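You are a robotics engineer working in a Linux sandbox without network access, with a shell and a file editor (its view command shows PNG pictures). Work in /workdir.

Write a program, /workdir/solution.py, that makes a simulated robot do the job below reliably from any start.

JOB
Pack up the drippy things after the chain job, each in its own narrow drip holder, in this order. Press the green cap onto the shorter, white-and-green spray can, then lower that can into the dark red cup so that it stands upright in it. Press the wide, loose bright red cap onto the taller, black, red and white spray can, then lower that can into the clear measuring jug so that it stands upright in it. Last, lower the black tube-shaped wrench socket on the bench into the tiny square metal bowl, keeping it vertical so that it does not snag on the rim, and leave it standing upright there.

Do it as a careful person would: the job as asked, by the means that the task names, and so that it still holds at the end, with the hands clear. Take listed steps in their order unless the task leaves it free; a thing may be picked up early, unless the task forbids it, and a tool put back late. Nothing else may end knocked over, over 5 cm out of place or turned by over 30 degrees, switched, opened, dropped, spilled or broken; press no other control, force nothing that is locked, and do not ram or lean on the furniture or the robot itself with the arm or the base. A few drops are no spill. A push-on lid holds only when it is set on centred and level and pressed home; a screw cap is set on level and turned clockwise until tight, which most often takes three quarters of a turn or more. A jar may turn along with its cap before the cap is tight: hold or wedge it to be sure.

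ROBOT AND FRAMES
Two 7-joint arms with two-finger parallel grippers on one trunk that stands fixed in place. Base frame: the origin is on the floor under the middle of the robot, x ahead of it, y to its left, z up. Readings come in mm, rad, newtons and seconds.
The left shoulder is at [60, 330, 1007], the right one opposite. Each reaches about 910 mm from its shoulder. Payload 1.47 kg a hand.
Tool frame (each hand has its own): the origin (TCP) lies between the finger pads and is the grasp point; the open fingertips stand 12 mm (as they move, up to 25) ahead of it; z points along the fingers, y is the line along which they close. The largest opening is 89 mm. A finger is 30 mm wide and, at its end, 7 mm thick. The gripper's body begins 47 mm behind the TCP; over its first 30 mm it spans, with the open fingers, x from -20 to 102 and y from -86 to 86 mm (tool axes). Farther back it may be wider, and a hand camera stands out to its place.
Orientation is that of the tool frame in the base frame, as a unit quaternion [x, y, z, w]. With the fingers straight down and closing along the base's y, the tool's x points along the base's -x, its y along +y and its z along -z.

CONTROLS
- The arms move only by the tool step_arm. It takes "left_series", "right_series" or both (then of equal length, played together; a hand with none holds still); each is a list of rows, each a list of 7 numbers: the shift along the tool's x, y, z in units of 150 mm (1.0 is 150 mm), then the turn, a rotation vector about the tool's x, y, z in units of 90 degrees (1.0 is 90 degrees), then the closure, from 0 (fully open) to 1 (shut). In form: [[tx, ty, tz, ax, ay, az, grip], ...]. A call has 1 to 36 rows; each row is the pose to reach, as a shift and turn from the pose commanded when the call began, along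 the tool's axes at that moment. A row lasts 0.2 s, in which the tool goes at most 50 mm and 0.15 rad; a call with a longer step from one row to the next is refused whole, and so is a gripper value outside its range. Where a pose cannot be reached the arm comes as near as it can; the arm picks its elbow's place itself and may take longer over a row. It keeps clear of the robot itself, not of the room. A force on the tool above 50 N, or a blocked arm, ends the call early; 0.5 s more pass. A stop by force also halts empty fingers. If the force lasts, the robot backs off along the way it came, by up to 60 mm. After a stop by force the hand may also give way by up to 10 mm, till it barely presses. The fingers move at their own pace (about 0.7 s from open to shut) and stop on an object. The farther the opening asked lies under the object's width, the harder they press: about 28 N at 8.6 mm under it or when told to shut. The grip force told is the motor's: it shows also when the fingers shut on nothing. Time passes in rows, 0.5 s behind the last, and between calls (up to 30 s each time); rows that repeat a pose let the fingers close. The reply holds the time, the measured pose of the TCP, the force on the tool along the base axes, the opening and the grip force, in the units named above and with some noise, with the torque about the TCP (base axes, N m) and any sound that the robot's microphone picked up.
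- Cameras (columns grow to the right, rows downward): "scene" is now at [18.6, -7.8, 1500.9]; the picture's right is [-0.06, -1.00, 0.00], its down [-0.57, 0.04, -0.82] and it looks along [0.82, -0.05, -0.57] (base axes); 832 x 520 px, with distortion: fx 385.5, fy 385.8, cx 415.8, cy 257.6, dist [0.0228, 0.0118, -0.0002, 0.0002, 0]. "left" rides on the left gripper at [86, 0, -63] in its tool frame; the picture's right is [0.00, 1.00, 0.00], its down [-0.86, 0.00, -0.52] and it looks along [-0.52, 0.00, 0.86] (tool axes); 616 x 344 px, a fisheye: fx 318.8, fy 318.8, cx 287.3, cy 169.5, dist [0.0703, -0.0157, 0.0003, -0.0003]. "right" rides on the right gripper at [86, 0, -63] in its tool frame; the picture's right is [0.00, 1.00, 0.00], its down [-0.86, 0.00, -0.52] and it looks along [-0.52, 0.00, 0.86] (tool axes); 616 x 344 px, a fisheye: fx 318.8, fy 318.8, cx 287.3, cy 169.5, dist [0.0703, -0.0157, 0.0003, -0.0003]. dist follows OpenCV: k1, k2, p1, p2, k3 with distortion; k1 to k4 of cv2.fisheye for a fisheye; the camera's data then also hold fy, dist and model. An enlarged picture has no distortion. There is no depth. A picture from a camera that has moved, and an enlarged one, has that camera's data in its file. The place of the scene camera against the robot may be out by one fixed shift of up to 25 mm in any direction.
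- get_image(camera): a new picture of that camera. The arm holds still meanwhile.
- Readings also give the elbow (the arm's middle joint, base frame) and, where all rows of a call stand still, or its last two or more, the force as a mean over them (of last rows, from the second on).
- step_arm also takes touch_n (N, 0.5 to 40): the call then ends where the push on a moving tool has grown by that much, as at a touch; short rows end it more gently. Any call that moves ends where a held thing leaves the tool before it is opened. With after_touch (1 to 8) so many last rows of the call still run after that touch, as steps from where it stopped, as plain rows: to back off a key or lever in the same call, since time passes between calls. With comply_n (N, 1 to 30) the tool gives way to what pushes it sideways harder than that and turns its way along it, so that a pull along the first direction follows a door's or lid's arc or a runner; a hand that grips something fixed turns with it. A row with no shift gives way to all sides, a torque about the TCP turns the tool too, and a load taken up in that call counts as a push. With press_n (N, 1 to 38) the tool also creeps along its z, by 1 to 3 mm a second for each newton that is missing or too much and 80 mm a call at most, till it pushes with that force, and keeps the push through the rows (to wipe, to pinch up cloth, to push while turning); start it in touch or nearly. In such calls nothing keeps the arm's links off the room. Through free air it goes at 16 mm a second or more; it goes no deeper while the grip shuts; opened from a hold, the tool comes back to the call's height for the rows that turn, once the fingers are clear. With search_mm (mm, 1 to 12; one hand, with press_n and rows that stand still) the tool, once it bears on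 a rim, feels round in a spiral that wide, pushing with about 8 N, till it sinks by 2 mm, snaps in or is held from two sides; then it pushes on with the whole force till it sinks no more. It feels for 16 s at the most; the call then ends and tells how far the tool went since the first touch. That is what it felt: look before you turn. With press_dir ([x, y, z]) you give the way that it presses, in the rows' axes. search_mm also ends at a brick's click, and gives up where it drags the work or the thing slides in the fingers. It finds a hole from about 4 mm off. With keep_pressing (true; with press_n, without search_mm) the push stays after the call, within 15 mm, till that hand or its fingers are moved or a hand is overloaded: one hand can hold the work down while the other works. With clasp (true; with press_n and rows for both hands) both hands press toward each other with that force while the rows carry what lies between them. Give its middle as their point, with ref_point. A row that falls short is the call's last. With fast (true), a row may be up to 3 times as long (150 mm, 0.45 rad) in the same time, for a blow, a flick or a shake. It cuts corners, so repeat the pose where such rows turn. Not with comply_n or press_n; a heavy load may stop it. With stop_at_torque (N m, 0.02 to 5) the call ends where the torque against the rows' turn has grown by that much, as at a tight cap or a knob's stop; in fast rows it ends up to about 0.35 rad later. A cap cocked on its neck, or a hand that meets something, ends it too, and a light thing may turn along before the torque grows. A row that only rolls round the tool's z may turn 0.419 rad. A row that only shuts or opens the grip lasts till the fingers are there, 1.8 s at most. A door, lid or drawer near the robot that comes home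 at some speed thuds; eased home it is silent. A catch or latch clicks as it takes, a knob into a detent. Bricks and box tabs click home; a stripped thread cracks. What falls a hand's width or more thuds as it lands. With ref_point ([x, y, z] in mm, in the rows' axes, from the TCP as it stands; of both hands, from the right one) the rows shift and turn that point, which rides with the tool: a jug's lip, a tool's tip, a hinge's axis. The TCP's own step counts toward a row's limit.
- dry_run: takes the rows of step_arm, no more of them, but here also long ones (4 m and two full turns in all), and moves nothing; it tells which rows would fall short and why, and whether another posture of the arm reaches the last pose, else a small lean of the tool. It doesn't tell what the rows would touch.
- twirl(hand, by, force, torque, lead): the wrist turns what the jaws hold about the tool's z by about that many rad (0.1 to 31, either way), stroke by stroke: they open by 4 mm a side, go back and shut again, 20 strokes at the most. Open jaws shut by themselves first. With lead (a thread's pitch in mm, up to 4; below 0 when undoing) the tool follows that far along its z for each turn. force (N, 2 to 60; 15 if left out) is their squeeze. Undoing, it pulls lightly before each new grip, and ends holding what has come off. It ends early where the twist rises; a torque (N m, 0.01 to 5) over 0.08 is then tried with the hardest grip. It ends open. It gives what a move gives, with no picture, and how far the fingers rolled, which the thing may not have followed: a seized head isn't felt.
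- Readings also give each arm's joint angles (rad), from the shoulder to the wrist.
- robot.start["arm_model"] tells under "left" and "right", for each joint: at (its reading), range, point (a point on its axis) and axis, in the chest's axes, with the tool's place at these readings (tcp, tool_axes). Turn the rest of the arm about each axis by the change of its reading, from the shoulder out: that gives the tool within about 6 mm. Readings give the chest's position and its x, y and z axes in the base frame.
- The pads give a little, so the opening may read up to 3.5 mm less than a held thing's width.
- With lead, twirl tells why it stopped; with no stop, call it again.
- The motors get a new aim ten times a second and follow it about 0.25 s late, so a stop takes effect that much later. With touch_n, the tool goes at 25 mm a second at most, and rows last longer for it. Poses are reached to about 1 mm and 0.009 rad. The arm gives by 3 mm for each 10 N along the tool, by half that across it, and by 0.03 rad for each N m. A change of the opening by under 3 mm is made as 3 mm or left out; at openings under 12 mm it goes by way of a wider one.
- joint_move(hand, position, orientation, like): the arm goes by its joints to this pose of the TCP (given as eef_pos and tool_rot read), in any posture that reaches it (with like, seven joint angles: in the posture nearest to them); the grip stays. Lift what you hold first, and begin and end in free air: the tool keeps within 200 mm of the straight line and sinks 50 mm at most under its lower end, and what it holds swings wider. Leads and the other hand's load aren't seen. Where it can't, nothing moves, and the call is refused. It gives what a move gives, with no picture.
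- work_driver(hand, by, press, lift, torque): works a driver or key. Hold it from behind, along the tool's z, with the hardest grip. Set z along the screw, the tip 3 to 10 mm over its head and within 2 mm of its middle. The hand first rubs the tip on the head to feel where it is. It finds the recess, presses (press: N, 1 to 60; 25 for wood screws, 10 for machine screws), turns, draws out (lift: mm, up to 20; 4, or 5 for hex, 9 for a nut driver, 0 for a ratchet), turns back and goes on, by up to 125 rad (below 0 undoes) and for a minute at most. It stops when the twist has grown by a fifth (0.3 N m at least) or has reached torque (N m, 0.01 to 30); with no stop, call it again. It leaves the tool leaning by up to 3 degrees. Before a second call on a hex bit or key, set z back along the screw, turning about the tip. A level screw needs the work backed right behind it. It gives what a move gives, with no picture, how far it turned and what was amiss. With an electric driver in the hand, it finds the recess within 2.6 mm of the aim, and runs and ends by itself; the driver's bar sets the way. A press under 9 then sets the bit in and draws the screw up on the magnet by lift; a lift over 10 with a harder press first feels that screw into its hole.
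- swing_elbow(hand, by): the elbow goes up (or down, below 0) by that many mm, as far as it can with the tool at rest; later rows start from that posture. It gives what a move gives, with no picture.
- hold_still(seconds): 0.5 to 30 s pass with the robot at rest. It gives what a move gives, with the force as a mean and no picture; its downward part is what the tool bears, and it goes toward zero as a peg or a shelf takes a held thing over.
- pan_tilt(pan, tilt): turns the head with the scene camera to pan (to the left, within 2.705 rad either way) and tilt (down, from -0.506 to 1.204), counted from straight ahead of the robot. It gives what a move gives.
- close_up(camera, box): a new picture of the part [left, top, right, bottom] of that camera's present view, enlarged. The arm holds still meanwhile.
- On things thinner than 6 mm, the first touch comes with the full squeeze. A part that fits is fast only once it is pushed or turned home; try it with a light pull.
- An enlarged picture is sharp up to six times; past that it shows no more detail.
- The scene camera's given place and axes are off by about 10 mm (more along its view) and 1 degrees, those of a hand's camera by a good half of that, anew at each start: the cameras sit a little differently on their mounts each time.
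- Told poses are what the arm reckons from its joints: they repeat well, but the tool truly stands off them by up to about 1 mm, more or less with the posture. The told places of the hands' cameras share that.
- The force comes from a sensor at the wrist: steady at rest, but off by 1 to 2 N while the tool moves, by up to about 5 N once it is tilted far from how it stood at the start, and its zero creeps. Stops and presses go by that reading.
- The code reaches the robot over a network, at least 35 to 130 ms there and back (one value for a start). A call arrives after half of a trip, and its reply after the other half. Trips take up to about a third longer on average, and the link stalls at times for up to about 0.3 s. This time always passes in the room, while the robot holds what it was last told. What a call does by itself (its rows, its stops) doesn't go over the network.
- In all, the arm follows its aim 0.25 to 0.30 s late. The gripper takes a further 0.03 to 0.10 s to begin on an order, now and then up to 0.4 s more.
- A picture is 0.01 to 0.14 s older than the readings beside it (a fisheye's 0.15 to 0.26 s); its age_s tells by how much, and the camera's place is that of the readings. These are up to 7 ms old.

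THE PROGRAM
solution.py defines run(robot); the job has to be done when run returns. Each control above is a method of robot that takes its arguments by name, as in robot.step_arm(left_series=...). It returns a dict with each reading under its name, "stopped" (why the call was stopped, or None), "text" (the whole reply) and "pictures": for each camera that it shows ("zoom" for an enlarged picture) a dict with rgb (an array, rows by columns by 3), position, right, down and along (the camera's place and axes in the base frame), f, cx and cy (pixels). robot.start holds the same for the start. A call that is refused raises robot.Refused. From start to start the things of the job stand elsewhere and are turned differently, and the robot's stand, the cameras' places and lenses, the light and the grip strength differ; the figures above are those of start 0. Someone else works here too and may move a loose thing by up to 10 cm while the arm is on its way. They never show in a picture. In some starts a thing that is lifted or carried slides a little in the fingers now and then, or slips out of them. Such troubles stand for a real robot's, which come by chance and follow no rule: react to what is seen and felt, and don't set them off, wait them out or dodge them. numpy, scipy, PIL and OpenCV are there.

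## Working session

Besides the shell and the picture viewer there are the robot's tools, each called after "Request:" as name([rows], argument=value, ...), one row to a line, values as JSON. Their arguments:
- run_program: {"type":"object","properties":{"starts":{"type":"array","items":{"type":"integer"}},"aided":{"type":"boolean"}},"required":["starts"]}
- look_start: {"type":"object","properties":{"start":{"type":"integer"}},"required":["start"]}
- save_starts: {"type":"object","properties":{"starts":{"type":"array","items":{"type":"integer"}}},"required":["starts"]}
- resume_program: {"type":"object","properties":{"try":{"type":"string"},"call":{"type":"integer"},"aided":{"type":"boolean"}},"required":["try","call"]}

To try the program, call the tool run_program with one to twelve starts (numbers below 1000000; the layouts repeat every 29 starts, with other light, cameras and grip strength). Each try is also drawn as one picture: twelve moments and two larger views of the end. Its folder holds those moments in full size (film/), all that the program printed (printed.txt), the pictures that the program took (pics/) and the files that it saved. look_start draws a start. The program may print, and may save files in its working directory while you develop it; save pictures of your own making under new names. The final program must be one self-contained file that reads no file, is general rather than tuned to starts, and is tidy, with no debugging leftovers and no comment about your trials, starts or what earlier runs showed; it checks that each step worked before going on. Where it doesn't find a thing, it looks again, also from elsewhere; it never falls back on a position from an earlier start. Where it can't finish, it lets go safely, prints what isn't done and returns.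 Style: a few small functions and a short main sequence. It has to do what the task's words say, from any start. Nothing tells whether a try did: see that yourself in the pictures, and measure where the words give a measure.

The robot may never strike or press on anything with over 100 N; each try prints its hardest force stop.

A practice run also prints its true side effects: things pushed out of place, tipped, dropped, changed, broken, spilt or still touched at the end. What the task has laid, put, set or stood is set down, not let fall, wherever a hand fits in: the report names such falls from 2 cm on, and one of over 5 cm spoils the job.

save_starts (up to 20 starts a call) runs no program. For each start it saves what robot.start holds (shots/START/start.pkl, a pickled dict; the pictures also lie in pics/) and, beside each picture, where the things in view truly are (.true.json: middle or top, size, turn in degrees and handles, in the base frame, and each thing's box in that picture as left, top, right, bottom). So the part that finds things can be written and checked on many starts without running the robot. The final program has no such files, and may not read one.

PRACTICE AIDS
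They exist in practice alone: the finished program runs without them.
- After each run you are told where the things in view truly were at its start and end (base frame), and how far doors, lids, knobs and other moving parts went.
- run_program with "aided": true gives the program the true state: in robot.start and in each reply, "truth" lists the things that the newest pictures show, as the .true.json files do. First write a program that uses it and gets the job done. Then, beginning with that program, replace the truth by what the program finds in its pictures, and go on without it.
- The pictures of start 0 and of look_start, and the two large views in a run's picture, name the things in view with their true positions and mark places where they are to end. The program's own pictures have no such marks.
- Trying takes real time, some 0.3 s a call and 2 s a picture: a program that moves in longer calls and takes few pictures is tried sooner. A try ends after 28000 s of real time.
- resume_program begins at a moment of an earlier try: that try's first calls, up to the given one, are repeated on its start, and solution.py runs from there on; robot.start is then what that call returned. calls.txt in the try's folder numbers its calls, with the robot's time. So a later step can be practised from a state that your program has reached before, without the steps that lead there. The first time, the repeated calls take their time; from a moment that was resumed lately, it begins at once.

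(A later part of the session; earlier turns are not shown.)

```bash
cd /workdir && cat src/c_vision.py src/d_robot.py
```

```text
# ---------------------------------------------------------------- seeing

class View:
    """A picture with its camera's pose, and a mask of what the robot hides in it."""

    def __init__(self, camera, picture):
        self.camera, self.data, self.wood, self.blurs = camera, picture, None, {}
        self.image = np.log(picture["rgb"].astype(np.float32) + 8)
        self.free = np.ones(self.image.shape[:2], np.float32)
        self.pose = pose(picture["position"])
        self.pose[:3, :3] = np.transpose([picture["right"], picture["down"], picture["along"]])

    @property
    def eye(self):
        return self.pose[:3, 3]

    def project(self, points):
        local = (points - self.eye) @ self.pose[:3, :3]
        depth, off = local[..., 2], np.hypot(local[..., 0], local[..., 1]) + 1e-9
        if self.data.get("model") == "fisheye":
            ray, terms = np.arctan2(off, depth), self.data["dist"]
        else:
            ray, terms = off / np.maximum(depth, 1), self.data.get("dist", [])[:2]
        ray = ray * np.polyval([*terms[::-1], 1], np.minimum(ray ** 2, 3))
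        focal = self.data["f"], self.data.get("fy", self.data["f"])
        return local[..., :2] * (ray / off)[..., None] * focal + (self.data["cx"], self.data["cy"])

    def scale(self, points):
        """Pixels per mm at these points."""
        return self.data["f"] / np.linalg.norm(points - self.eye, axis=-1)

    def blurred(self, pixels):
        pixels = max(0.7, round(pixels * 4) / 4)
        if pixels not in self.blurs:
            self.blurs = {pixels: cv2.GaussianBlur(self.image, (0, 0), pixels)}
        return self.blurs[pixels]

    def covered(self, bodies):
        """A copy with all that lies behind these convex sets of points masked."""
        view = copy.copy(self)
        view.free = self.free.copy()
        for points in bodies:
            points = points[(points - self.eye) @ self.pose[:3, 2] > 25]
            if len(points):
                cv2.fillConvexPoly(view.free, cv2.convexHull(self.project(points).astype(np.int32)), 0)
        return view

    def read(self, image, pixels):
        """Values of an image at a 2-d array of pixels, and whether each is in plain sight."""
        pixels = np.clip(pixels, -9, 9000).astype(np.float32)
        return (cv2.remap(image, pixels, None, cv2.INTER_LINEAR, borderMode=cv2.BORDER_REPLICATE),
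                cv2.remap(self.free, pixels, None, cv2.INTER_NEAREST) > 0)


def level_grid(height, step):
    x, y = np.mgrid[AREA[0]:AREA[1]:step, AREA[2]:AREA[3]:step]
    return np.dstack([x, y, np.full(x.shape, BENCH + height)])


def tint(image):
    """Redness, yellowness and brightness of a log image."""
    return np.dstack([image[..., 0] - image[..., 1], image[..., 1] - image[..., 2], image.max(2)])


def grain_marks(view):
    """Features of the wood grain: their places on the bench, and their descriptors."""
    flat, seen = view.read(view.image, view.project(level_grid(0, 1)))
    colour = tint(cv2.GaussianBlur(flat, (0, 0), 2))
    wood = seen & (colour[..., :2].min(2) > 0.07) & (colour[..., 2] > 4)
    grain = cv2.GaussianBlur(flat.mean(2), (0, 0), 1.2) - cv2.GaussianBlur(flat.mean(2), (0, 0), 8)
    marks, descriptors = cv2.SIFT_create(1200, contrastThreshold=0.02, edgeThreshold=8).detectAndCompute(
        np.clip(128 + 900 * grain, 0, 255).astype(np.uint8), cv2.erode(np.uint8(wood), np.ones((15, 15))))
    return np.reshape([(AREA[0] + m.pt[1], AREA[2] + m.pt[0], BENCH) for m in marks], (-1, 3)), descriptors


def calibrate(views):
    """How each camera truly sits on its mount, found by making the wood grain agree between views."""
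    marks, pairs, places = [grain_marks(view) for view in views], [], []
    for (i, (here, mine)), (j, (there, theirs)) in itertools.combinations(enumerate(marks), 2):
        if min(len(here), len(there)) > 1 and {views[i].camera, views[j].camera} != {"scene"}:
            near = np.uint8(np.abs(here[:, None] - there).max(2) < 70)
            for found in cv2.BFMatcher().knnMatch(mine, theirs, 2, near):
                if len(found) == 2 and found[0].distance < min(250, 0.65 * found[1].distance):
                    pairs.append((i, j))
                    places.append((here[found[0].queryIdx], there[found[0].trainIdx]))
    if len(pairs) < 200:
        raise Trouble("the cameras could not be calibrated")
    cameras, pairs = [*SIDES, "scene"], np.array(pairs)
    told = np.array([view.pose for view in views])[pairs]
    rays = np.einsum("nkij,nki->nkj", told[..., :3, :3], places - told[..., :3, 3])

    def mounts(x):
        return {camera: pose(row[:3], row[3:] / 1000) for camera, row in zip(cameras, x.reshape(3, 6))}

    def misses(x):
        mount = mounts(x)
        true = np.array([view.pose @ mount[view.camera] for view in views])[pairs]
        way, eye = np.einsum("nkij,nkj->nki", true[..., :3, :3], rays), true[..., :3, 3]
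        hit = eye[..., :2] + way[..., :2] * (BENCH - eye[..., 2:]) / way[..., 2:]
        return np.r_[np.ravel(hit[:, 0] - hit[:, 1]), x / 10]

    x = np.zeros(18)
    for slack in (10, 3, 1):
        x = least_squares(misses, x, loss="cauchy", f_scale=slack, ftol=1e-5).x
    return mounts(x)


def edge_strength(view, thing, offsets):
    """Along a thing's outline: the points, how much of its length each shows, how edgy the picture is at
    offsets (mm) across them, and by how many mm across they move for a shift along each base axis."""
    points, ways = outline(thing, view.eye)
    pixels, scale = view.project(points), view.scale(points)[:, None]
    across = (view.project(points + ways / np.linalg.norm(ways, axis=1, keepdims=True)) - pixels) @ [[0, 1], [-1, 0]]
    shown = np.linalg.norm(across, axis=1, keepdims=True) / scale + 1e-9
    across /= shown
    strips, seen = view.read(view.blurred(0.4 * scale.mean()), pixels[:, None] + offsets[:, None] * across[:, None])
    seen = seen[:, np.abs(offsets) < 3].all(1)
    slope = np.linalg.norm(np.gradient(strips[seen], offsets[1] - offsets[0], axis=1), axis=2)
    floor = 0.03 if thing.colour == "clear" else 0.08
    strength = (slope / (ndimage.maximum_filter1d(slope, 13, axis=1) + floor)) ** 2
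    moves = np.stack([np.sum((view.project(points + step) - pixels) * across, 1) for step in np.eye(3)], 1)
    return points[seen], np.minimum(shown[seen], 1), strength, (moves / scale ** 2)[seen]


def fit(thing, start, views, freedoms, reach=4.0):
    """From a start pose, move a thing till its outline lies on the pictures' edges.
    Tell how well it does (None where it is hidden) and the pose.

    Each freedom is a likely (shift, turn about the thing's middle) in base axes."""
    thing, freedoms = replace(thing, pose=start), np.array(freedoms)
    offsets = np.arange(-14, 14.1, 0.25, np.float32)
    for blurs in (np.geomspace(reach, 1.2, 20), np.geomspace(1.2, 0.5, 20)):
        points, shown, strength, moves = map(np.vstack, zip(*[edge_strength(view, thing, offsets) for view in views]))
        if shown.sum() < 20:
            return None, start
        strength *= shown / shown.mean()
        gains = np.hstack([moves, np.cross(points - thing.middle, moves)]) @ freedoms.T
        amount = np.zeros(len(freedoms))
        for blur in blurs.tolist():
            gaps = offsets - np.float32(gains @ amount)[:, None]
            weights = strength * np.exp(-0.5 * (gaps / blur) ** 2) * (5 / blur / len(points))
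            stiffness = gains.T * weights.sum(1) @ gains + np.eye(len(amount))
            amount += 1.7 * np.linalg.solve(stiffness, gains.T @ (weights * gaps).sum(1) - amount)
        shift, turn = np.split(amount @ freedoms, 2)
        thing.pose = pose(thing.middle + shift, turn) @ pose(-thing.middle) @ thing.pose
    contrast = strength[np.abs(gaps) < 0.7].mean() - strength[np.abs(gaps) > 2].mean()
    return float(contrast * shown.sum() / (shown.sum() + 10)), thing.pose


def best_fit(thing, starts, views, freedoms):
    fits = [fit(thing, start, views, freedoms) for start in starts]
    return max([(0, None)] + [found for found in fits if found[0]], key=lambda found: found[0])


def colour_evidence(view, colour):
    """How much each pixel has the named colour (0 to 1), judged against that of the wood."""
    red, yellow, bright = (tint(cv2.GaussianBlur(view.image, (0, 0), 1)) - view.wood).transpose(2, 0, 1)
    dull = np.minimum(-red - yellow - 0.14, 0.15 - np.abs(red + 0.12))
    margin = {"green": -red - 0.3,
              "red": np.minimum(red / 3 - 0.25, yellow + 0.22),
              "crimson": np.minimum(red - 0.2, -yellow - 0.2),
              "grey": np.minimum(-red - yellow - 0.25, 0.15 - np.abs(red + 0.2)),
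              "black": np.minimum(dull, -bright / 3 - 0.17),
              "dull": dull}[colour]
    return np.clip(0.5 + 8 * margin, 0, 1).astype(np.float32)


def level_evidence(view, thing, grid):
    """On a level grid: the thing's colour or, for a clear thing, the edges' directions, doubled."""
    if thing.colour != "clear":
        return view.read(colour_evidence(view, thing.colour), view.project(grid))
    flat, seen = view.read(cv2.GaussianBlur(view.image.mean(2), (0, 0), 1), view.project(grid))
    slope = ndimage.sobel(flat, 0) + 1j * ndimage.sobel(flat, 1)
    return slope ** 2 / (np.abs(slope) ** 2 + 0.1 ** 2), seen


def likely_places(thing, views):
    """Places on the bench where the thing's cue shows in all views, the likeliest first."""
    (height, radius), step = thing.cue, 2 if thing.colour == "clear" else 3
    grid = level_grid(height, step)
    total, weight = 0, 0.3
    for view in views:
        evidence, seen = level_evidence(view, thing, grid)
        trust = seen * (2 if view.camera == "scene" else 1)
        total, weight = total + trust * evidence, weight + trust
    evidence = total / weight
    x, y = step * np.mgrid[-32:33, -32:33]
    beyond = np.hypot(x, y) - radius
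    if thing.colour == "clear":
        kernel = (np.abs(beyond) < 3) * np.exp(-2j * np.arctan2(y, x)) / np.sum(np.abs(beyond) < 3)
    else:
        inside, outside = beyond < 0, (beyond > 3) & (beyond < 15)
        kernel, evidence = inside / inside.sum() - outside / outside.sum(), evidence ** 1.6
    match = signal.fftconvolve(evidence, kernel, "same").real
    peaks = np.argwhere((match == ndimage.maximum_filter(match, 11)) & (match > 0.1))
    return [grid[i, j] - height * UP for i, j in sorted(peaks, key=lambda peak: -match[tuple(peak)])]


def wood_colour(views):
    samples = [view.read(tint(view.image), view.project(level_grid(0, 10)[5:35])) for view in views]
    return np.median(np.vstack([colours[seen] for colours, seen in samples]), 0)


# ---------------------------------------------------------------- the robot

def finger_length(gap):
    """How far the fingertips stand ahead of the TCP."""
    return np.interp(gap, (0, 30, 66, 89), (25.3, 25.9, 20.9, 13.4))


def hand_balls(tool, gap):
    """Balls (x, y, z, radius) that cover a hand with its camera."""
    tip, half = finger_length(gap), gap / 2
    balls = [(x, half + 4.5, tip - back, 5.5) for x in (-10, 0, 10) for back in (5, 14, 23)]
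    balls += [(-6, half + 10, -16, 11), (6, half + 10, -16, 11), (0, half + 22, -38, 15), (0, half / 2 + 48, -58, 17),
              (0, 12, -67, 21), (0, 35, -67, 21), (0, 25, -97, 32), (0, 15, -130, 38), (0, 15, -165, 42),
              (-45, 10, -98, 20), (-45, 10, -120, 20)]
    balls += [(x, -y, z, radius) for x, y, z, radius in balls]
    balls = np.array(balls + [(88, 0, -85, 27), (55, 0, -118, 16), (0, 0, -205, 45), (0, 0, -247, 48)])
    return np.c_[apply(tool, balls[:, :3]), balls[:, 3]]


def shoulder(hand):
    return np.array([60, 330 * SIDES[hand], 1007])


def wrist(tool, toward):
    """The wrist's middle, which stands off the tool's axis on the side of `toward`."""
    side = apply(np.linalg.inv(tool), toward)[:2]
    return apply(tool, [*(76 * side / np.linalg.norm(side)), -247])


def link_balls(start, end):
    return np.c_[np.linspace(start, end, 10), np.full(10, 60)]


class Rig:
    """The robot, with what is known about its cameras and the things."""

    def __init__(self, robot):
        self.robot, self.state = robot, dict(robot.start)
        self.things, self.surveys = make_things(), 0
        self.mounts, self.wood, self.overview = {}, {}, None
        self.closure, self.hand = dict.fromkeys(SIDES, 0.0), "left"
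        self.held, self.in_hand, self.taken_from = None, None, None
        self.snapped = False

    def call(self, control, **arguments):
        try:
            reply = getattr(self.robot, control)(**arguments)
        except self.robot.Refused as refusal:
            raise Trouble(f"{control} was refused: {refusal}")
        self.state.update(reply)
        self.snapped |= "snap" in reply.get("heard", "")
        if self.held:
            thing, thing.pose = self.held, self.tool() @ self.in_hand
            if abs(self.gap() - 2 * thing.radius) > 6:
                self.held, thing.missing, thing.pose = None, True, pose((*thing.middle[:2], BENCH))
                raise Trouble(f"the {thing.name} has left the fingers")
        return reply

    def tool(self, hand=None):
        hand = hand or self.hand
        return pose(self.state[f"{hand}_eef_pos"], Rotation.from_quat(self.state[f"{hand}_tool_rot"]).as_rotvec())

    def gap(self, hand=None):
        return self.state[f"{hand or self.hand}_finger_gap"]

    def force(self):
        return np.array(self.state[f"{self.hand}_ft_force"])

    def rows(self, poses, hand=None):
        hand = hand or self.hand
        steps = [np.linalg.inv(self.tool(hand)) @ goal for goal in poses]
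        return {f"{hand}_series": [[*(step[:3, 3] / 150), *(rotvec(step) / (np.pi / 2)), self.closure[hand]]
                                   for step in steps]}

    def move(self, *goals, step=35, **options):
        """Go through these poses in straight lines; tell why the hand stopped early, if it did."""
        poses = []
        for start, goal in zip([self.tool(), *goals], goals):
            shift, turn = distance(start, goal)
            count = int(max(shift / step, turn / 0.12)) + 1
            poses += [blend(start, goal, (i + 1) / count) for i in range(count)]
        for first in range(0, len(poses), 36):
            stopped = self.call("step_arm", **self.rows(poses[first:first + 36]), **options)["stopped"]
            if stopped:
                return stopped
        return None

    def glide(self, *goals, step=35):
        if self.move(*goals, step=step):
            raise Trouble("the hand met something")

    def align(self, goal, within=1.0):
        for _ in range(3):
            shift, turn = distance(self.tool(), goal)
            if shift < within and turn < within / 70:
                return
            self.glide(goal, step=15)
        if distance(self.tool(), goal)[0] > 3 + within:
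            raise Trouble("the hand does not get there")

    def open(self, gap):
        self.closure[self.hand] = 1 - gap / 89
        self.call("step_arm", **self.rows([self.tool()]))

    def picture(self, camera, points=None):
        """A picture, enlarged on `points` where they are given, with the robot masked."""
        if points is None:
            view = View(camera, self.call("get_image", camera=camera)["pictures"][camera])
        else:
            pixels = np.clip(self.overview.project(points), 0, self.overview.free.shape[::-1])
            box = [int(value) for value in (*pixels.min(0), *pixels.max(0))]
            view = View(camera, self.call("close_up", camera=camera, box=box)["pictures"]["zoom"])
        view.pose, view.wood = view.pose @ self.mounts.get(camera, pose()), self.wood.get(camera)
        for hand in SIDES:
            tool, elbow = self.tool(hand), self.state[f"{hand}_elbow"]
            balls = np.vstack([hand_balls(tool, self.gap(hand)), link_balls(wrist(tool, elbow), elbow),
                               link_balls(shoulder(hand), elbow)])
            view = view.covered(ball[:3] + ball[3] * BALL for ball in balls)
        return view


BALL = Rotation.create_group("I").apply([0.3, 0.2, 0.93])


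def box_corners(x, y, heights):
    return np.array(list(itertools.product(x, y, np.add(heights, BENCH))))
```

```bash
cd /workdir && cat src/e_find.py src/f_plan.py
```

```text
# ---------------------------------------------------------------- finding the things

ON_BENCH = [(20, 0, 0, 0, 0, 0), (0, 20, 0, 0, 0, 0), (0, 0, 0, 0, 0, 0.5)]
LIKELY, SURE = 0.09, 0.17          # how well an outline has to fit
LOOKOUTS = [(540, 400, 1200, 30, 31), (620, 290, 1100, 0, 10), (600, 120, 1200, -10, 40), (560, 130, 1100, -70, 31)]
LOOKOUT_SHIFTS = [(0, 0, 0), (60, 70, 30), (-50, -40, 50)]


def views_of(rig, thing, views):
    """The views with what stands before the thing masked."""
    def depth(other, view):
        return np.inf if other.missing else np.linalg.norm(other.top - view.eye)

    solid = [other for other in rig.things.values() if other.colour != "clear"]
    return [view.covered(mesh(other)[0] for other in solid if depth(other, view) < depth(thing, view))
            for view in views]


def updated(old, new):
    """Two measures that nearly agree are averaged."""
    return blend(old, new, 0.5) if old is not None and distance(old, new)[0] < 4 else new


def search(thing, places, views):
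    """The best fit of the thing standing at one of these places."""
    turns = [np.radians(turn) * UP for turn in thing.turns]
    score, found = best_fit(thing, [pose(place, turn) for place in places for turn in turns[:3]], views, ON_BENCH)
    if score > LIKELY / 2 and turns[3:]:
        return best_fit(thing, [pose(found[:3, 3], turn) for turn in turns], views, ON_BENCH)
    return score, found


def find(rig, thing, views, within=np.inf):
    """Put the thing where these views show it, at most `within` from where it was, or mark it missing."""
    views, last = views_of(rig, thing, views), thing.pose
    stayed, best = (0, None) if last is None else fit(thing, last, views, ON_BENCH)
    score = (stayed or 0) * (1 if thing.missing else 1.3)
    if score < SURE:
        places = [place for place in likely_places(thing, views) if last is None or apart(place, thing.foot) < within]
        match, found = search(thing, places[:8], views)
        if match > max(score, LIKELY):
            score, best = match, found
    if score > LIKELY:
        thing.pose, thing.missing = updated(last, best), False
    elif stayed is not None:
        thing.missing = True


def bench_pictures(rig):
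    return [rig.picture("scene", box_corners((420, 920), (y - 220, y + 220), (0, 110))) for y in (-350, 0, 350)]


def hand_pictures(rig, hand, shift):
    rig.hand, views = hand, []
    for x, y, z, yaw, lean in LOOKOUTS:
        rig.glide(tool_pose(np.add((x, y, z), shift) * (1, SIDES[hand], 1), SIDES[hand] * yaw, lean))
        rig.call("hold_still", seconds=0.5)
        views.append(rig.picture(hand))
    rig.glide(home_pose(hand))
    return views


def survey(rig):
    """Look over the bench with all cameras, each time from other places, and find everything."""
    shift, rig.surveys = LOOKOUT_SHIFTS[rig.surveys % len(LOOKOUT_SHIFTS)], rig.surveys + 1
    views = bench_pictures(rig) + hand_pictures(rig, "left", shift) + hand_pictures(rig, "right", shift)
    if not rig.mounts:
        rig.mounts = calibrate(views)
        for view in (rig.overview, *views):
            view.pose = view.pose @ rig.mounts[view.camera]
        rig.wood = {camera: wood_colour([view for view in views if view.camera == camera]) for camera in rig.mounts}
    for view in views:
        view.wood = rig.wood[view.camera]
    for thing in rig.things.values():
        find(rig, thing, views)


def look(rig, thing):
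    """Check from close by where a thing is, and how the held one sits in the fingers."""
    rig.call("hold_still", seconds=0.5)
    before = thing.foot.copy()
    region = box_corners(before[0] + [-90, 90], before[1] + [-110, 110], (0, thing.top[2] - BENCH))
    if rig.held:
        region = np.vstack([region, *mesh(rig.held)[0], *mesh(rig.held)[0] - 45 * UP])
    views = [rig.picture(rig.hand), rig.picture("scene", region)]
    if rig.held:
        measure_hold(rig, views)
    if thing is not rig.held:
        find(rig, thing, views, within=130)
        if thing.missing or apart(thing.foot, before) > 12:
            raise Trouble(f"the {thing.name} is not where it was")


def measure_hold(rig, views):
    """A held thing can slide down the pads and swing between them."""
    thing, tool = rig.held, rig.tool()
    views, (x, y, z, tcp) = views_of(rig, thing, views), tool[:3].T
    swings = [(*np.cross(turn, thing.middle - tcp), *turn) for turn in (0.02 * y, 0.005 * np.cross(y, UP))]
    freedoms = [(*3 * x, 0, 0, 0), (*0.5 * y, 0, 0, 0), (*3 * z, 0, 0, 0), *swings]
    stayed, best = fit(thing, thing.pose, views, freedoms)
    starts = [swung(raised(thing.pose, -drop), tcp, swing * y)
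              for drop in np.arange(0, thing.height - thing.grip + 5, 6) for swing in (-0.07, 0, 0.07)]
    score, found = best_fit(thing, starts, views, freedoms)
    if score > 1.3 * (stayed or 0):
        stayed, best = score, found
    if (stayed or 0) > 1.3 * LIKELY:
        thing.pose = updated(thing.pose, best)
        rig.in_hand = np.linalg.inv(tool) @ thing.pose


# ---------------------------------------------------------------- planning

HOME_JOINTS = [-0.6, -0.55, 0, 2.05, 0.25, 1.15, -0.55]
LEANS = (15, 23, 30, 38, 45, 53, 60, 68)
REACH = 630                        # from the shoulder to the wrist, a little short of stretched
MARGIN = 15                        # kept from everything while travelling
CLUTTER = 30                       # height of the flat things that lie about


def home_pose(hand):
    return tool_pose((400, 560 * SIDES[hand], 1200), 0, 31)


def in_reach(hand, tool):
    return 230 < np.linalg.norm(wrist(tool, shoulder(hand)) - shoulder(hand)) < REACH


def body_balls(hand, tool, gap):
    joint = wrist(tool, shoulder(hand))
    return np.vstack([hand_balls(tool, gap), link_balls(joint, (joint + shoulder(hand) + 150 * UP) / 2)])


def obstacles(rig, *but):
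    return np.vstack([posts(thing) for thing in rig.things.values() if thing.pose is not None and thing not in but])


def gaps_to(balls, cylinders):
    """For each ball and upright cylinder: the gap beside it, and that over its top."""
    beside = np.linalg.norm(balls[:, None, :2] - cylinders[:, :2], axis=2) - cylinders[:, 2]
    return beside - balls[:, 3:], balls[:, 2:3] - balls[:, 3:] - cylinders[:, 3]


def rating(hand, tool, gap, cylinders, lift):
    """How good a pose is to work at, coming from `lift` above; below zero where it will not do."""
    balls = body_balls(hand, tool, gap)
    if not (in_reach(hand, tool) and in_reach(hand, raised(tool, lift))) or min(balls[:, 2] - balls[:, 3]) < BENCH:
        return -np.inf
    room = np.maximum(*gaps_to(balls, cylinders)).min()
    outward = (tool[:3, 3] - shoulder(hand))[:2]
    twist = distance(tool, tool_pose(tool[:3, 3], np.degrees(np.arctan2(*outward[::-1])), 28))[1]
    return min(room, 25) + 15 - 8 * twist if room > 3 else -np.inf


def route(hand, start, goal, gap, cylinders, load=None):
    """A low way from start to goal, or to just over it, that passes round or over the things.
    `load` holds the carried thing's points in the tool frame."""
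    shift, turn = distance(start, goal)
    shares = np.linspace(0, 1, int(max(shift / 25, turn / 0.15)) + 2)
    sideways = np.cross(UP, (goal - start)[:3, 3]) / (shift + 1)
    ways = []
    for bow in (0, -70, 70, -140, 140) if shift > 120 else (0,):
        poses = [pose(bow * np.sin(np.pi * share) * sideways) @ blend(start, goal, share) for share in shares]
        clear = np.array([tool[2, 3] + lift_needed(hand, tool, gap, cylinders, load) for tool in poses])
        heights = ndimage.maximum_filter1d(clear, 3)
        heights = np.minimum(np.maximum.accumulate(heights), np.maximum.accumulate(heights[::-1])[::-1])
        way = [raised(tool, z - tool[2, 3]) for tool, z in zip([*poses, goal], [*heights, clear[-1]])]
        if all(in_reach(hand, tool) for tool in way[2:]):
            ways.append((heights.max() + 0.4 * abs(bow), way))
    return min(ways, key=lambda way: way[0])[1] if ways else None


def lift_needed(hand, tool, gap, cylinders, load):
    balls = body_balls(hand, tool, gap)
    if load is not None:
        balls = np.vstack([balls, np.c_[apply(tool, load), np.zeros(len(load))]])
    beside, over = gaps_to(balls, cylinders)
    lowest = min(over[beside < MARGIN].min(initial=np.inf), min(balls[:, 2] - balls[:, 3]) - BENCH - CLUTTER)
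    return max(0, MARGIN - lowest)


def load_points(thing, in_hand):
    return mesh(replace(thing, pose=in_hand))[0][::3, ::3].reshape(-1, 3)


def arm_follows(rig, hand, poses):
    picks = np.unique(np.linspace(0, len(poses) - 1, 36).astype(int))
    return "fall short" not in rig.call("dry_run", **rig.rows([poses[i] for i in picks], hand))["text"]


def holding_pose(thing, yaw, lean):
    """The tool's pose in the thing's own frame, with the pads reaching down to its grip height."""
    spare = finger_length(2 * thing.radius) - 20
    height = thing.grip + 20 * np.cos(np.radians(lean)) + 15 * np.sin(np.radians(lean))
    return tool_pose(height * UP, yaw, lean) @ pose((0, 0, -spare))


def seating_pose(in_hand, seat, yaw):
    """The tool's pose, headed along `yaw`, that stands the held thing upright on `seat`."""
    axis = in_hand[:3, 2]
    tool = tool_pose((0, 0, 0), yaw, np.degrees(np.arctan2(axis[0], -axis[2])))
    tool = pose(rotvec=np.cross(tool[:3, :3] @ axis, UP)) @ tool
    return pose(seat - (tool @ in_hand)[:3, 3]) @ tool


def best_of(options, count):
    return sorted([option for option in options if option[0] > -np.inf], key=lambda option: -option[0])[:count]


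def seatings(rig, hand, thing, in_hand, target, floor):
    """The best (rating, yaw, pose) for setting a thing down `floor` over the target's foot."""
    cylinders, lift = obstacles(rig, thing, target), target.height - floor + MARGIN
    tools = {yaw: seating_pose(in_hand, target.foot + floor * UP, yaw) for yaw in range(-130, 131, 10)}
    return best_of([(rating(hand, tool, open_gap(thing), cylinders, lift), yaw, tool)
                    for yaw, tool in tools.items()], 3)


def open_gap(thing):
    return 2 * thing.radius + 16


def grasp_options(rig, thing, target, floor):
    """Hands and poses with which a thing may be both taken and put, the best first."""
    cylinders, options = obstacles(rig, thing), []
    for hand, lean in itertools.product(SIDES, LEANS):
        grasps = [holding_pose(thing, yaw, lean) for yaw in range(0, 360, 10)]
        takes = best_of([(rating(hand, thing.pose @ grasp, open_gap(thing), cylinders, 70), grasp)
                         for grasp in grasps], 3)
        for rated, grasp in takes:
            options += [(rated + put[0], hand, grasp, put[2])
                        for put in seatings(rig, hand, thing, np.linalg.inv(grasp), target, floor)[:2]]
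    return best_of(options, 40)


def plan_grasp(rig, thing, target, floor):
    """The hand and its pose for taking a thing so that it can then be put."""
    for _, hand, grasp, put in grasp_options(rig, thing, target, floor):
        take, load = thing.pose @ grasp, load_points(thing, np.linalg.inv(grasp))
        there = route(hand, rig.tool(hand), take, open_gap(thing), obstacles(rig))
        onward = route(hand, take, put, 2 * thing.radius, obstacles(rig, thing), load)
        if there and onward and arm_follows(rig, hand, [*there, take, *onward, put]):
            return hand, take
    raise Trouble(f"no way to bring the {thing.name} to the {target.name}")


def plan_seating(rig, target, floor):
    """The heading with which the held thing can be put."""
    for _, yaw, put in seatings(rig, rig.hand, rig.held, rig.in_hand, target, floor):
        way = way_to(rig, put)
        if way and arm_follows(rig, rig.hand, [*way, put]):
            return yaw
    raise Trouble(f"no way to bring the {rig.held.name} to the {target.name}")


def plan_press(rig, cap):
    """The pose in which the shut fingertips touch the middle of a cap."""
    tools = [tool_pose(cap.top, yaw, lean) @ pose((13, 0, -24.5)) for yaw in range(-90, 91, 15) for lean in LEANS]
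    options = [(rating(rig.hand, raised(tool, 8), 0, obstacles(rig), 30) - 20 * tool[2, 2], tool) for tool in tools]
    for _, tool in best_of(options, 10):
        way = way_to(rig, tool)
        if way and arm_follows(rig, rig.hand, [*way, tool]):
            return tool
    raise Trouble(f"no way to press on the {cap.name}")


def way_to(rig, goal):
    load = load_points(rig.held, rig.in_hand) if rig.held else None
    return route(rig.hand, rig.tool(), goal, rig.gap(), obstacles(rig, rig.held), load)
```

```bash
cd /workdir && cat src/g_skills.py; cat dev.py; cat build.sh; cat exp_head.py
```

```text
# ---------------------------------------------------------------- handling

def travel(rig, *goals):
    """Go to the first goal that can be reached, or as low over it as keeps clear of everything."""
    for goal in goals:
        way = way_to(rig, goal)
        if way:
            rig.glide(*way)
            return rig.align(way[-1], within=3)
    raise Trouble("no free way")


def park(rig):
    if distance(rig.tool(), home_pose(rig.hand))[0] > 20:
        travel(rig, home_pose(rig.hand))


def look_over(rig, tool, thing, above_middle=0):
    """Draw back from a pose till the hand's camera has the thing's top by that angle over its middle, and look."""
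    offset, heading = apply(tool, (86, 0, -63)) - thing.top, np.cross(UP, tool[:3, 1])
    slant = np.arccos(-tool[2, 2]) + np.radians(above_middle - 31)
    back = np.clip(offset @ heading + offset[2] * np.tan(slant), 0, 200)
    travel(rig, *[pose(-share * back * heading) @ tool for share in (1, 0.7, 0.4, 0)])
    look(rig, thing)


def pick(rig, thing, target, floor):
    """Take a thing, lift it, and make sure that it has come along and is held deep enough."""
    rig.hand, take = plan_grasp(rig, thing, target, floor)
    planned = thing.middle
    rig.open(open_gap(thing))
    look_over(rig, raised(take, 80), thing)
    travel(rig, pose(thing.middle - planned) @ take)
    look(rig, thing)
    take = pose(thing.middle - planned) @ take
    rig.align(raised(take, rig.tool()[2, 3] - take[2, 3]), within=2)
    if rig.move(take, step=10, touch_n=4):
        raise Trouble(f"the hand met something beside the {thing.name}")
    rig.align(take)
    empty = rig.force()
    rig.open(0)
    if abs(rig.gap() - 2 * thing.radius) > 4:
        rig.open(open_gap(thing))
        raise Trouble(f"the {thing.name} is not between the fingers")
    rig.held, rig.in_hand, rig.taken_from = thing, np.linalg.inv(rig.tool()) @ thing.pose, replace(thing)
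    rig.in_hand[1, 3] = 0
    deep = np.linalg.inv(rig.in_hand)[2, 3]
    rig.glide(raised(rig.tool(), CLUTTER + MARGIN), step=20)
    rig.call("hold_still", seconds=0.5)
    if thing.parts and (empty - rig.force())[2] < 1.2:
        come_apart(rig, thing)
    look(rig, thing)
    if np.linalg.inv(rig.in_hand)[2, 3] - deep > 0.4 * (thing.height - thing.grip):
        set_down(rig)
        raise Trouble(f"the {thing.name} has slid in the fingers")


def come_apart(rig, thing):
    """The hand has lifted a cap without its can."""
    can, cap = thing.parts
    can.pose = rig.taken_from.pose
    rig.held, rig.in_hand = cap, rig.in_hand @ pose((thing.height - cap.height) * UP)
    rig.things.update({can.name: can, cap.name: cap})
    raise Trouble(f"the {cap.name} has come off")


def lower(rig, put):
    """Go straight down to a pose, till the held thing touches its seat."""
    start = rig.tool()
    rig.snapped = False
    touched = rig.move(raised(put, 8), step=10, touch_n=4) or rig.move(raised(put, -12), step=2.5, touch_n=3)
    if not touched or rig.tool()[2, 3] - put[2, 3] > 9:
        rig.glide(start, step=15)
        raise Trouble(f"the {rig.held.name} has not come down on its seat")


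def bring(rig, thing, target, floor):
    """Carry a thing upright over the target, and lower it till its foot rests `floor` over the target's."""
    if rig.held is not thing:
        pick(rig, thing, target, floor)
    yaw, depth = plan_seating(rig, target, floor), target.height - floor

    def put(height=0):
        return seating_pose(rig.in_hand, target.foot + (floor + height) * UP, yaw)

    look_over(rig, put(depth + MARGIN), target, 14)
    travel(rig, put())
    look(rig, target)
    rig.align(put(depth + 8))
    lower(rig, put())


def let_go(rig, height):
    thing, rig.held = rig.held, None
    thing.pose = pose((*thing.foot[:2], height))
    rig.open(open_gap(thing))


def set_down(rig):
    """Stand the held thing where it was taken from."""
    spot = rig.taken_from
    put = seating_pose(rig.in_hand, spot.foot, plan_seating(rig, spot, 0))
    travel(rig, put)
    lower(rig, put)
    let_go(rig, spot.foot[2])


def push(rig, force, free):
    """Push down with a force, giving way sideways; `free` is the force read in free air."""
    sideways = 0.6 * (rig.force() - free) * (1, 1, 0)
    return rig.call("step_arm", **rig.rows([pose(sideways) @ rig.tool()] * 5), press_n=force,
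                    press_dir=list(-rig.tool()[2, :3]))["stopped"]


def push_till_snap(rig, forces):
    free = rig.force() * (1, 1, 0)
    for force in forces:
        if rig.snapped or push(rig, force, free):
            break
    push(rig, 1.5, free)


def press_with_fingertips(rig, cap):
    look_over(rig, raised(rig.tool(), 80), cap)
    rig.open(0)
    touch = plan_press(rig, cap)
    travel(rig, touch)
    rig.align(raised(touch, 8))
    if not rig.move(raised(touch, -6), step=3, touch_n=3):
        raise Trouble(f"the {cap.name} is not on its can")
    push_till_snap(rig, range(8, 39, 5))


def put_on_cap(rig, cap, can, seam):
    """Seat the cap with what force the grip can bear; if that does not snap it on, press on its top."""
    if not stands_on(rig, cap, can, seam):
        bring(rig, cap, can, seam)
        push_till_snap(rig, range(4, 21, 4))
        let_go(rig, can.foot[2] + seam)
        can.pose[:2, 3] = cap.foot[:2]
    if not rig.snapped:
        press_with_fingertips(rig, cap)
    if not rig.snapped:
        raise Trouble(f"the {cap.name} has not snapped on")
    rig.things[can.name] = capped(can, rig.things.pop(cap.name), seam)


def stand_in(rig, thing, holder, floor):
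    bring(rig, thing, holder, floor)
    let_go(rig, holder.foot[2] + floor)
    look_over(rig, raised(rig.tool(), 80), thing)


# ---------------------------------------------------------------- the job

STEPS = [(put_on_cap, "green cap", "short can", 130), (stand_in, "short can", "cup", 4),
         (put_on_cap, "red cap", "tall can", 147.5), (stand_in, "tall can", "jug", 3),
         (stand_in, "socket", "bowl", 3)]
ROUNDS = 16


def stands_on(rig, thing, target, floor):
    if thing is rig.held or thing.missing or target.missing:
        return False
    return (apart(thing.foot, target.foot) < target.radius - thing.radius + 5 and thing.pose[2, 2] > 0.99
            and abs(thing.foot[2] - target.foot[2] - floor) < 8)


def open_steps(rig):
    """The steps that do not hold yet, that of the held thing first. A cap that is on is part of its can."""
    steps = [(skill, rig.things[name], rig.things[target], floor)
             for skill, name, target, floor in STEPS if name in rig.things]
    return sorted([step for step in steps if step[0] is put_on_cap or not stands_on(rig, *step[1:])],
                  key=lambda step: step[1] is not rig.held)


def get_ready(rig):
    for hand in SIDES:
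        home = home_pose(hand)
        rig.call("joint_move", hand=hand, position=list(home[:3, 3]), like=HOME_JOINTS,
                 orientation=list(Rotation.from_matrix(home[:3, :3]).as_quat()))
    rig.call("pan_tilt", pan=0, tilt=0.8)
    rig.overview = rig.picture("scene")


def take_stock(rig):
    """See where everything is now; search with the hands' cameras for what the head does not find."""
    if not rig.overview:
        get_ready(rig)
    if rig.mounts:
        if not rig.held:
            park(rig)
        views = bench_pictures(rig)
        for thing in rig.things.values():
            if thing is not rig.held:
                find(rig, thing, views, within=130)
    if any(thing.missing for thing in rig.things.values()):
        clear_hands(rig)
        survey(rig)


def clear_hands(rig):
    if rig.held:
        set_down(rig)
    park(rig)


def do_step(rig, skill, thing, target, floor):
    for needed in (thing, target):
        if needed.missing:
            raise Trouble(f"the {needed.name} is not found")
    skill(rig, thing, target, floor)


def run(robot):
    rig = Rig(robot)
    for _ in range(ROUNDS):
        try:
            take_stock(rig)
            if not open_steps(rig):
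                break
            do_step(rig, *open_steps(rig)[0])
        except Trouble as trouble:
            print(trouble)
    try:
        clear_hands(rig)
    except Trouble as trouble:
        print(trouble)
    for _, thing, target, _ in open_steps(rig):
        print(f"not done: {thing.name} to {target.name}")


# ======== development logging
import pickle as _pk, time as _tm, traceback as _tb
_LOG = []
_N = [0]
def _f(a): return np.round(np.asarray(a, float), 1).tolist()
def _note(*a): _LOG.append(f"[{_N[0]}] " + " ".join(str(x) for x in a))
class _Spy:
    def __init__(s, r): s._r, s.start, s.Refused, s.rec, s.truth = r, r.start, r.Refused, [], {}
    def __getattr__(s, name):
        def f(**k):
            o = getattr(s._r, name)(**k); _N[0] += 1
            s.rec.append((name, k, {a: ({c: {x: y for x, y in p.items() if x != 'rgb'} for c, p in b.items()} if a == 'pictures' else b) for a, b in o.items()}))
            for t in o.get('truth', []):
                key = t['name'] + (str(int(t['size'][2])) if t['name'] == 'lid' else '')
                if key[:3] in ('cha', 'spr', 'lid', 'dar', 'mea', 'ext', 'flo'): s.truth[key] = t
            if name == 'dry_run':
                if 'fall short' in o['text']: _note('dry', o['text'][:30], o['text'].split('(')[-1][:90])
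            elif o.get('stopped') or o.get('heard') or 'press_n' in k or 'short' in o['text']:
                h = _RIG[0].hand
                _note(name, 't', o['clock'], h, o[h + '_eef_pos'], 'F', o[h + '_ft_force'], 'gap', o[h + '_finger_gap'], k.get('press_n', ''), str(o.get('stopped') or '').split(':', 1)[-1][:60], o.get('heard', ''), [l[:120] for l in o['text'].split('\n') if 'short' in l])
            return o
        return f
_RIG = [None]
_TN = {'short can': 'chain lube can', 'tall can': 'spray can', 'cup': 'dark red parts cup', 'jug': 'measuring jug', 'socket': 'extra-large impact socket', 'bowl': 'float bowl', 'green cap': 'lid46', 'red cap': 'lid51'}
def _err(th):
    t = _RIG[0].robot.truth.get(_TN[th.name])
    if not t or th.pose is None: return ''
    c = np.array(t['centre']); y = np.radians(t['yaw'])
    if th.name == 'jug': c = c - 14.5 * np.array([np.cos(y), np.sin(y), 0])
    return f"err {_f(apply(th.pose, t['size'][2] / 2 * UP) - c)} truetilt {t['tilt']}" + (f" yawerr {(np.degrees(rotvec(th.pose)[2] - y) + 180) % 360 - 180:.0f}" if th.name == 'jug' else '')
def _tilt(th): return round(float(np.degrees(np.arccos(np.clip(th.pose[2, 2], -1, 1)))), 1)
_SC = []
def _wrap(name, after):
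    g = globals()[name]
    def w(*a, **k):
        if name != 'fit': _SC.clear()
        r = g(*a, **k); after(r, *a, **k); return r
    globals()[name] = w
def _sc():
    v = [None if s is None else round(s, 2) for s in _SC]
    return v[:1] + sorted([x for x in v[1:] if x], reverse=True)[:3]
_wrap('fit', lambda r, *a, **k: _SC.append(r[0]))
_wrap('find', lambda r, rig, th, *a, **k: _note('find', th.name, 'MISSING' if th.missing else '', None if th.pose is None else _f(th.foot), _sc(), _err(th)))
_wrap('measure_hold', lambda r, rig, v: _note('hold', rig.held.name, _sc(), 'grip', _f(np.linalg.inv(rig.in_hand)[:3, 3]), 'tilt', _tilt(rig.held), _err(rig.held)))
_wrap('plan_grasp', lambda r, rig, th, *a: r and _note('plan', th.name, r[0], 'lean', _f(np.degrees(np.arccos(-r[1][2, 2]))), 'yaw', _f(np.degrees(np.arctan2(r[1][0, 1], -r[1][1, 1])))))
_init, _run = Rig.__init__, run
def _i(s, r): _RIG[0] = s; _init(s, r)
Rig.__init__ = _i
def _t(s, m=''): Exception.__init__(s, m); _note('TROUBLE', m)
Trouble.__init__ = _t
def run(robot):
    spy, t = _Spy(robot), _tm.process_time()
    try: _run(spy)
    except Exception: _note(_tb.format_exc()); raise
    finally:
        _note('cpu', round(_tm.process_time() - t))
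        open('log.txt', 'w').write('\n'.join(_LOG) + '\n')
        _pk.dump(({k: v for k, v in robot.start.items() if k != 'pictures'}, spy.rec), open('rec.pkl', 'wb'))
#!/bin/bash
cd /workdir; cat src/*.py > solution.py; [ "$1" = final ] || cat dev.py >> solution.py; python3 -m py_compile solution.py && wc -l solution.py
def T(rig, name, h=None):
    for t in rig.state['truth']:
        if t['name'].startswith(name) and (h is None or int(t['size'][2]) == h):
            return np.array(t['centre'] + [t['tilt']])
def say(rig, tag, r=None):
    h = rig.hand
    print(tag, rig.state['clock'], rig.state[h + '_eef_pos'], 'F', rig.state[h + '_ft_force'], 'can', T(rig, 'chain').astype(int).tolist(), 'lid', T(rig, 'lid', 46).astype(int).tolist(), (r or {}).get('heard', ''), str((r or {}).get('stopped') or '')[-60:-30])
```

```bash
cd /workdir && ls runs/011_start7 runs/011_start8 | head -40; cat runs/011_start7/printed.txt | tail -30; echo ----; tail -12 runs/011_start8/printed.txt; cat rp.py; cat tr.py; cat show.py; cat sm.py
```

```text
runs/011_start7:
cal.pkl
calls.txt
film
film.png
log.txt
pics
printed.txt
rec.pkl
solution.py

runs/011_start8:
cal.pkl
calls.txt
film
film.png
log.txt
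pics
printed.txt
rec.pkl
solution.py
the tall can has left the fingers
the tall can is not found
the tall can is not found
the tall can is not found
the tall can is not found
the tall can is not found
the tall can is not found
the tall can is not found
the tall can is not found
the tall can is not found
the tall can is not found
the tall can is not found
the tall can is not found
not done: tall can to jug
not done: socket to bowl
----
the short can is not found
the short can is not found
the short can is not found
the short can is not found
the short can is not found
the short can is not found
the short can is not found
the short can is not found
not done: short can to cup
not done: red cap to tall can
not done: tall can to jug
not done: socket to bowl
"""offline replay helpers"""
import pickle,glob,os,sys,time
exec(''.join(open(f).read() for f in sorted(glob.glob('/workdir/src/*.py'))))
np.set_printoptions(precision=2,suppress=True,linewidth=200)
TN = {'short can': 'chain lube can', 'tall can': 'spray can', 'cup': 'dark red parts cup', 'jug': 'measuring jug', 'socket': 'extra-large impact socket', 'bowl': 'float bowl', 'green cap': 'lid46', 'red cap': 'lid51'}
class Shot: pass
def shots(d):
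    """every picture of a run: .view (uncalibrated, robot masked), .state, .truth, .n"""
    d='/workdir/runs/'+d
    st,rec=pickle.load(open(d+'/rec.pkl','rb'))
    files=[f for f in sorted(glob.glob(d+'/pics/*.png'),key=lambda f:int(os.path.basename(f).split('_')[0])) if not os.path.basename(f).startswith('000')]
    class R:
        start=st; Refused=KeyError
    r=R(); rig=Rig(r); truth={}; out=[]
    for i,(n,k,o) in enumerate(rec,1):
        for t in o.get('truth',[]):
            truth[t['name']+(str(int(t['size'][2])) if t['name']=='lid' else '')]=t
        if n in('get_image','close_up'):
            s=Shot(); s.n=i; s.camera=k['camera']; s.zoom=n=='close_up'; s.file=files.pop(0); s.data=next(iter(o['pictures'].values()))
            s.state=dict(rig.state); s.truth={a:truth[b] for a,b in TN.items() if b in truth}; out.append(s)
        else: rig.state.update(o)
    return out
def view_of(s,mounts={},wood={}):
    class R:
        start=s.state; Refused=KeyError
        def get_image(self,camera): return {'pictures':{camera:dict(s.data,rgb=cv2.imread(s.file)[...,::-1])}}
    rig=Rig(R()); rig.mounts,rig.wood=mounts,wood
    return rig.picture(s.camera)
def rig_of(s):
    class R: start=s.state
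    return Rig(R())
def calib(d,S=None):
    f=f'/workdir/runs/{d}/cal.pkl'
    if not os.path.exists(f):
        S=S or shots(d); V=[view_of(s) for s in S[1:12]]; M=calibrate(V)
        for v in V: v.pose=v.pose@M[v.camera]
        pickle.dump((M,{c:wood_colour([v for v in V if v.camera==c]) for c in M}),open(f,'wb'))
    return pickle.load(open(f,'rb'))
def true_pose(t,name):
    y=np.radians(t['yaw']); c=np.array(t['centre'],float)
    if name=='jug': c-=14.5*np.array([np.cos(y),np.sin(y),0])
    c[2]-=t['size'][2]/2
    if abs(c[2]-BENCH)<1: c[2]=BENCH
    return pose(c,y*UP)
def draw(view,things,k=2,crop=True):
    im=cv2.resize(np.ascontiguousarray(view.data['rgb'][...,::-1]),None,fx=k,fy=k,interpolation=cv2.INTER_CUBIC)
    P=[]
    for th in things:
        p,_=outline(th,view.eye); px=(view.project(p)+.5)*k-.5; P.append(px)
        for q,f in zip(px,view.read(view.image,view.project(p)[None])[1][0]): cv2.circle(im,(int(round(q[0])),int(round(q[1]))),1,(0,255,255) if f else (255,0,0),-1)
    if crop:
        P=np.vstack(P); c=(P.min(0)+P.max(0))/2; h=max(P.max(0)-P.min(0))/2+15*k
        im=cv2.warpAffine(im,np.array([[200/h,0,200-c[0]*200/h],[0,200/h,200-c[1]*200/h]]),(400,400),flags=cv2.INTER_AREA)
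    return im
def sheet(ims,n=3,name='m'):
    ims=ims+[ims[0]*0]*(-len(ims)%n)
    cv2.imwrite(f'/workdir/my/{name}.png',np.vstack([np.hstack(ims[i:i+n]) for i in range(0,len(ims),n)]))
import sys, pickle, numpy as np
d, a, b = sys.argv[1], int(sys.argv[2]), int(sys.argv[3]); keys=sys.argv[4:]
st, rec = pickle.load(open(f'runs/{d}/rec.pkl','rb'))
for i,(n,k,o) in enumerate(rec,1):
    if a<=i<=b and 'truth' in o:
        print(i, n, list(o.get('pictures',{})), o.get('left_eef_pos'), o.get('right_eef_pos'), [(t['name'][:5], t['centre'], t['tilt']) for t in o['truth'] if any(t['name'].startswith(x) for x in keys)])
import sys, pickle, numpy as np
d, a, b = sys.argv[1], int(sys.argv[2]), int(sys.argv[3])
st, rec = pickle.load(open(f'runs/{d}/rec.pkl','rb'))
for i,(n,k,o) in enumerate(rec,1):
    if a<=i<=b:
        h = 'right' if any('right' in str(x) for x in list(k)+[k.get('hand',''),k.get('camera','')]) else 'left' if any('left' in str(x) for x in list(k)+[k.get('hand',''),k.get('camera','')]) else h if 'h' in dir() else 'left'
        s = k.get(h+'_series')
        print(i, n, o.get('clock'), h[0], len(s) if s else '', o.get(h+'_eef_pos'), 'F', o.get(h+'_ft_force'), 'M', o.get(h+'_moment'), 'gap', o.get(h+'_finger_gap'), o.get(h+'_grasp_force'), o.get('heard',''), (o.get('stopped') or '')[-40:])
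# short summary of aided runs: troubles, big errors, snap forces, final state
import sys,glob,re,pickle,numpy as np
for d in sorted(glob.glob(f'/workdir/runs/{sys.argv[1]}*'),key=lambda d:int(d.split('start')[1])):
    L=open(d+'/log.txt').read().split('\n'); print('==',d.split('/')[-1],L[-2], 'snaps',[re.search(r'gap (\S+) (\S*)',l).groups() for l in L if ' snap [' in l],'plans',[' '.join(l.split()[-5:]).replace('lean ','').replace('yaw ','').replace('.0','') for l in L if ' plan ' in l])
    for l in L:
        m=re.search(r'err \[(.*?)\]',l); e=np.array(eval(m.group(1))) if m else np.zeros(3)
        y=re.search(r'yawerr (\S+)',l)
        if 'TROUBLE' in l or 'MISSING' in l or ' dry ' in l or 'Error' in l or np.hypot(*e[:2])>3 or abs(e[2])>5 or (y and abs(float(y.group(1)))>10) or "short by" in l: print('   ',l[:190])
```

```bash
cd /workdir && python3 show.py runs/011_start8 99 107 2>&1 | cut -c1-330; python3 show.py runs/011_start7 182 189 2>&1 | cut -c1-330
```

```text
Traceback (most recent call last):
  File "/workdir/show.py", line 3, in <module>
    st, rec = pickle.load(open(f'runs/{d}/rec.pkl','rb'))
                          ~~~~^^^^^^^^^^^^^^^^^^^^^^^^^^
FileNotFoundError: [Errno 2] No such file or directory: 'runs/runs/011_start8/rec.pkl'
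Traceback (most recent call last):
  File "/workdir/show.py", line 3, in <module>
    st, rec = pickle.load(open(f'runs/{d}/rec.pkl','rb'))
                          ~~~~^^^^^^^^^^^^^^^^^^^^^^^^^^
FileNotFoundError: [Errno 2] No such file or directory: 'runs/runs/011_start7/rec.pkl'
```

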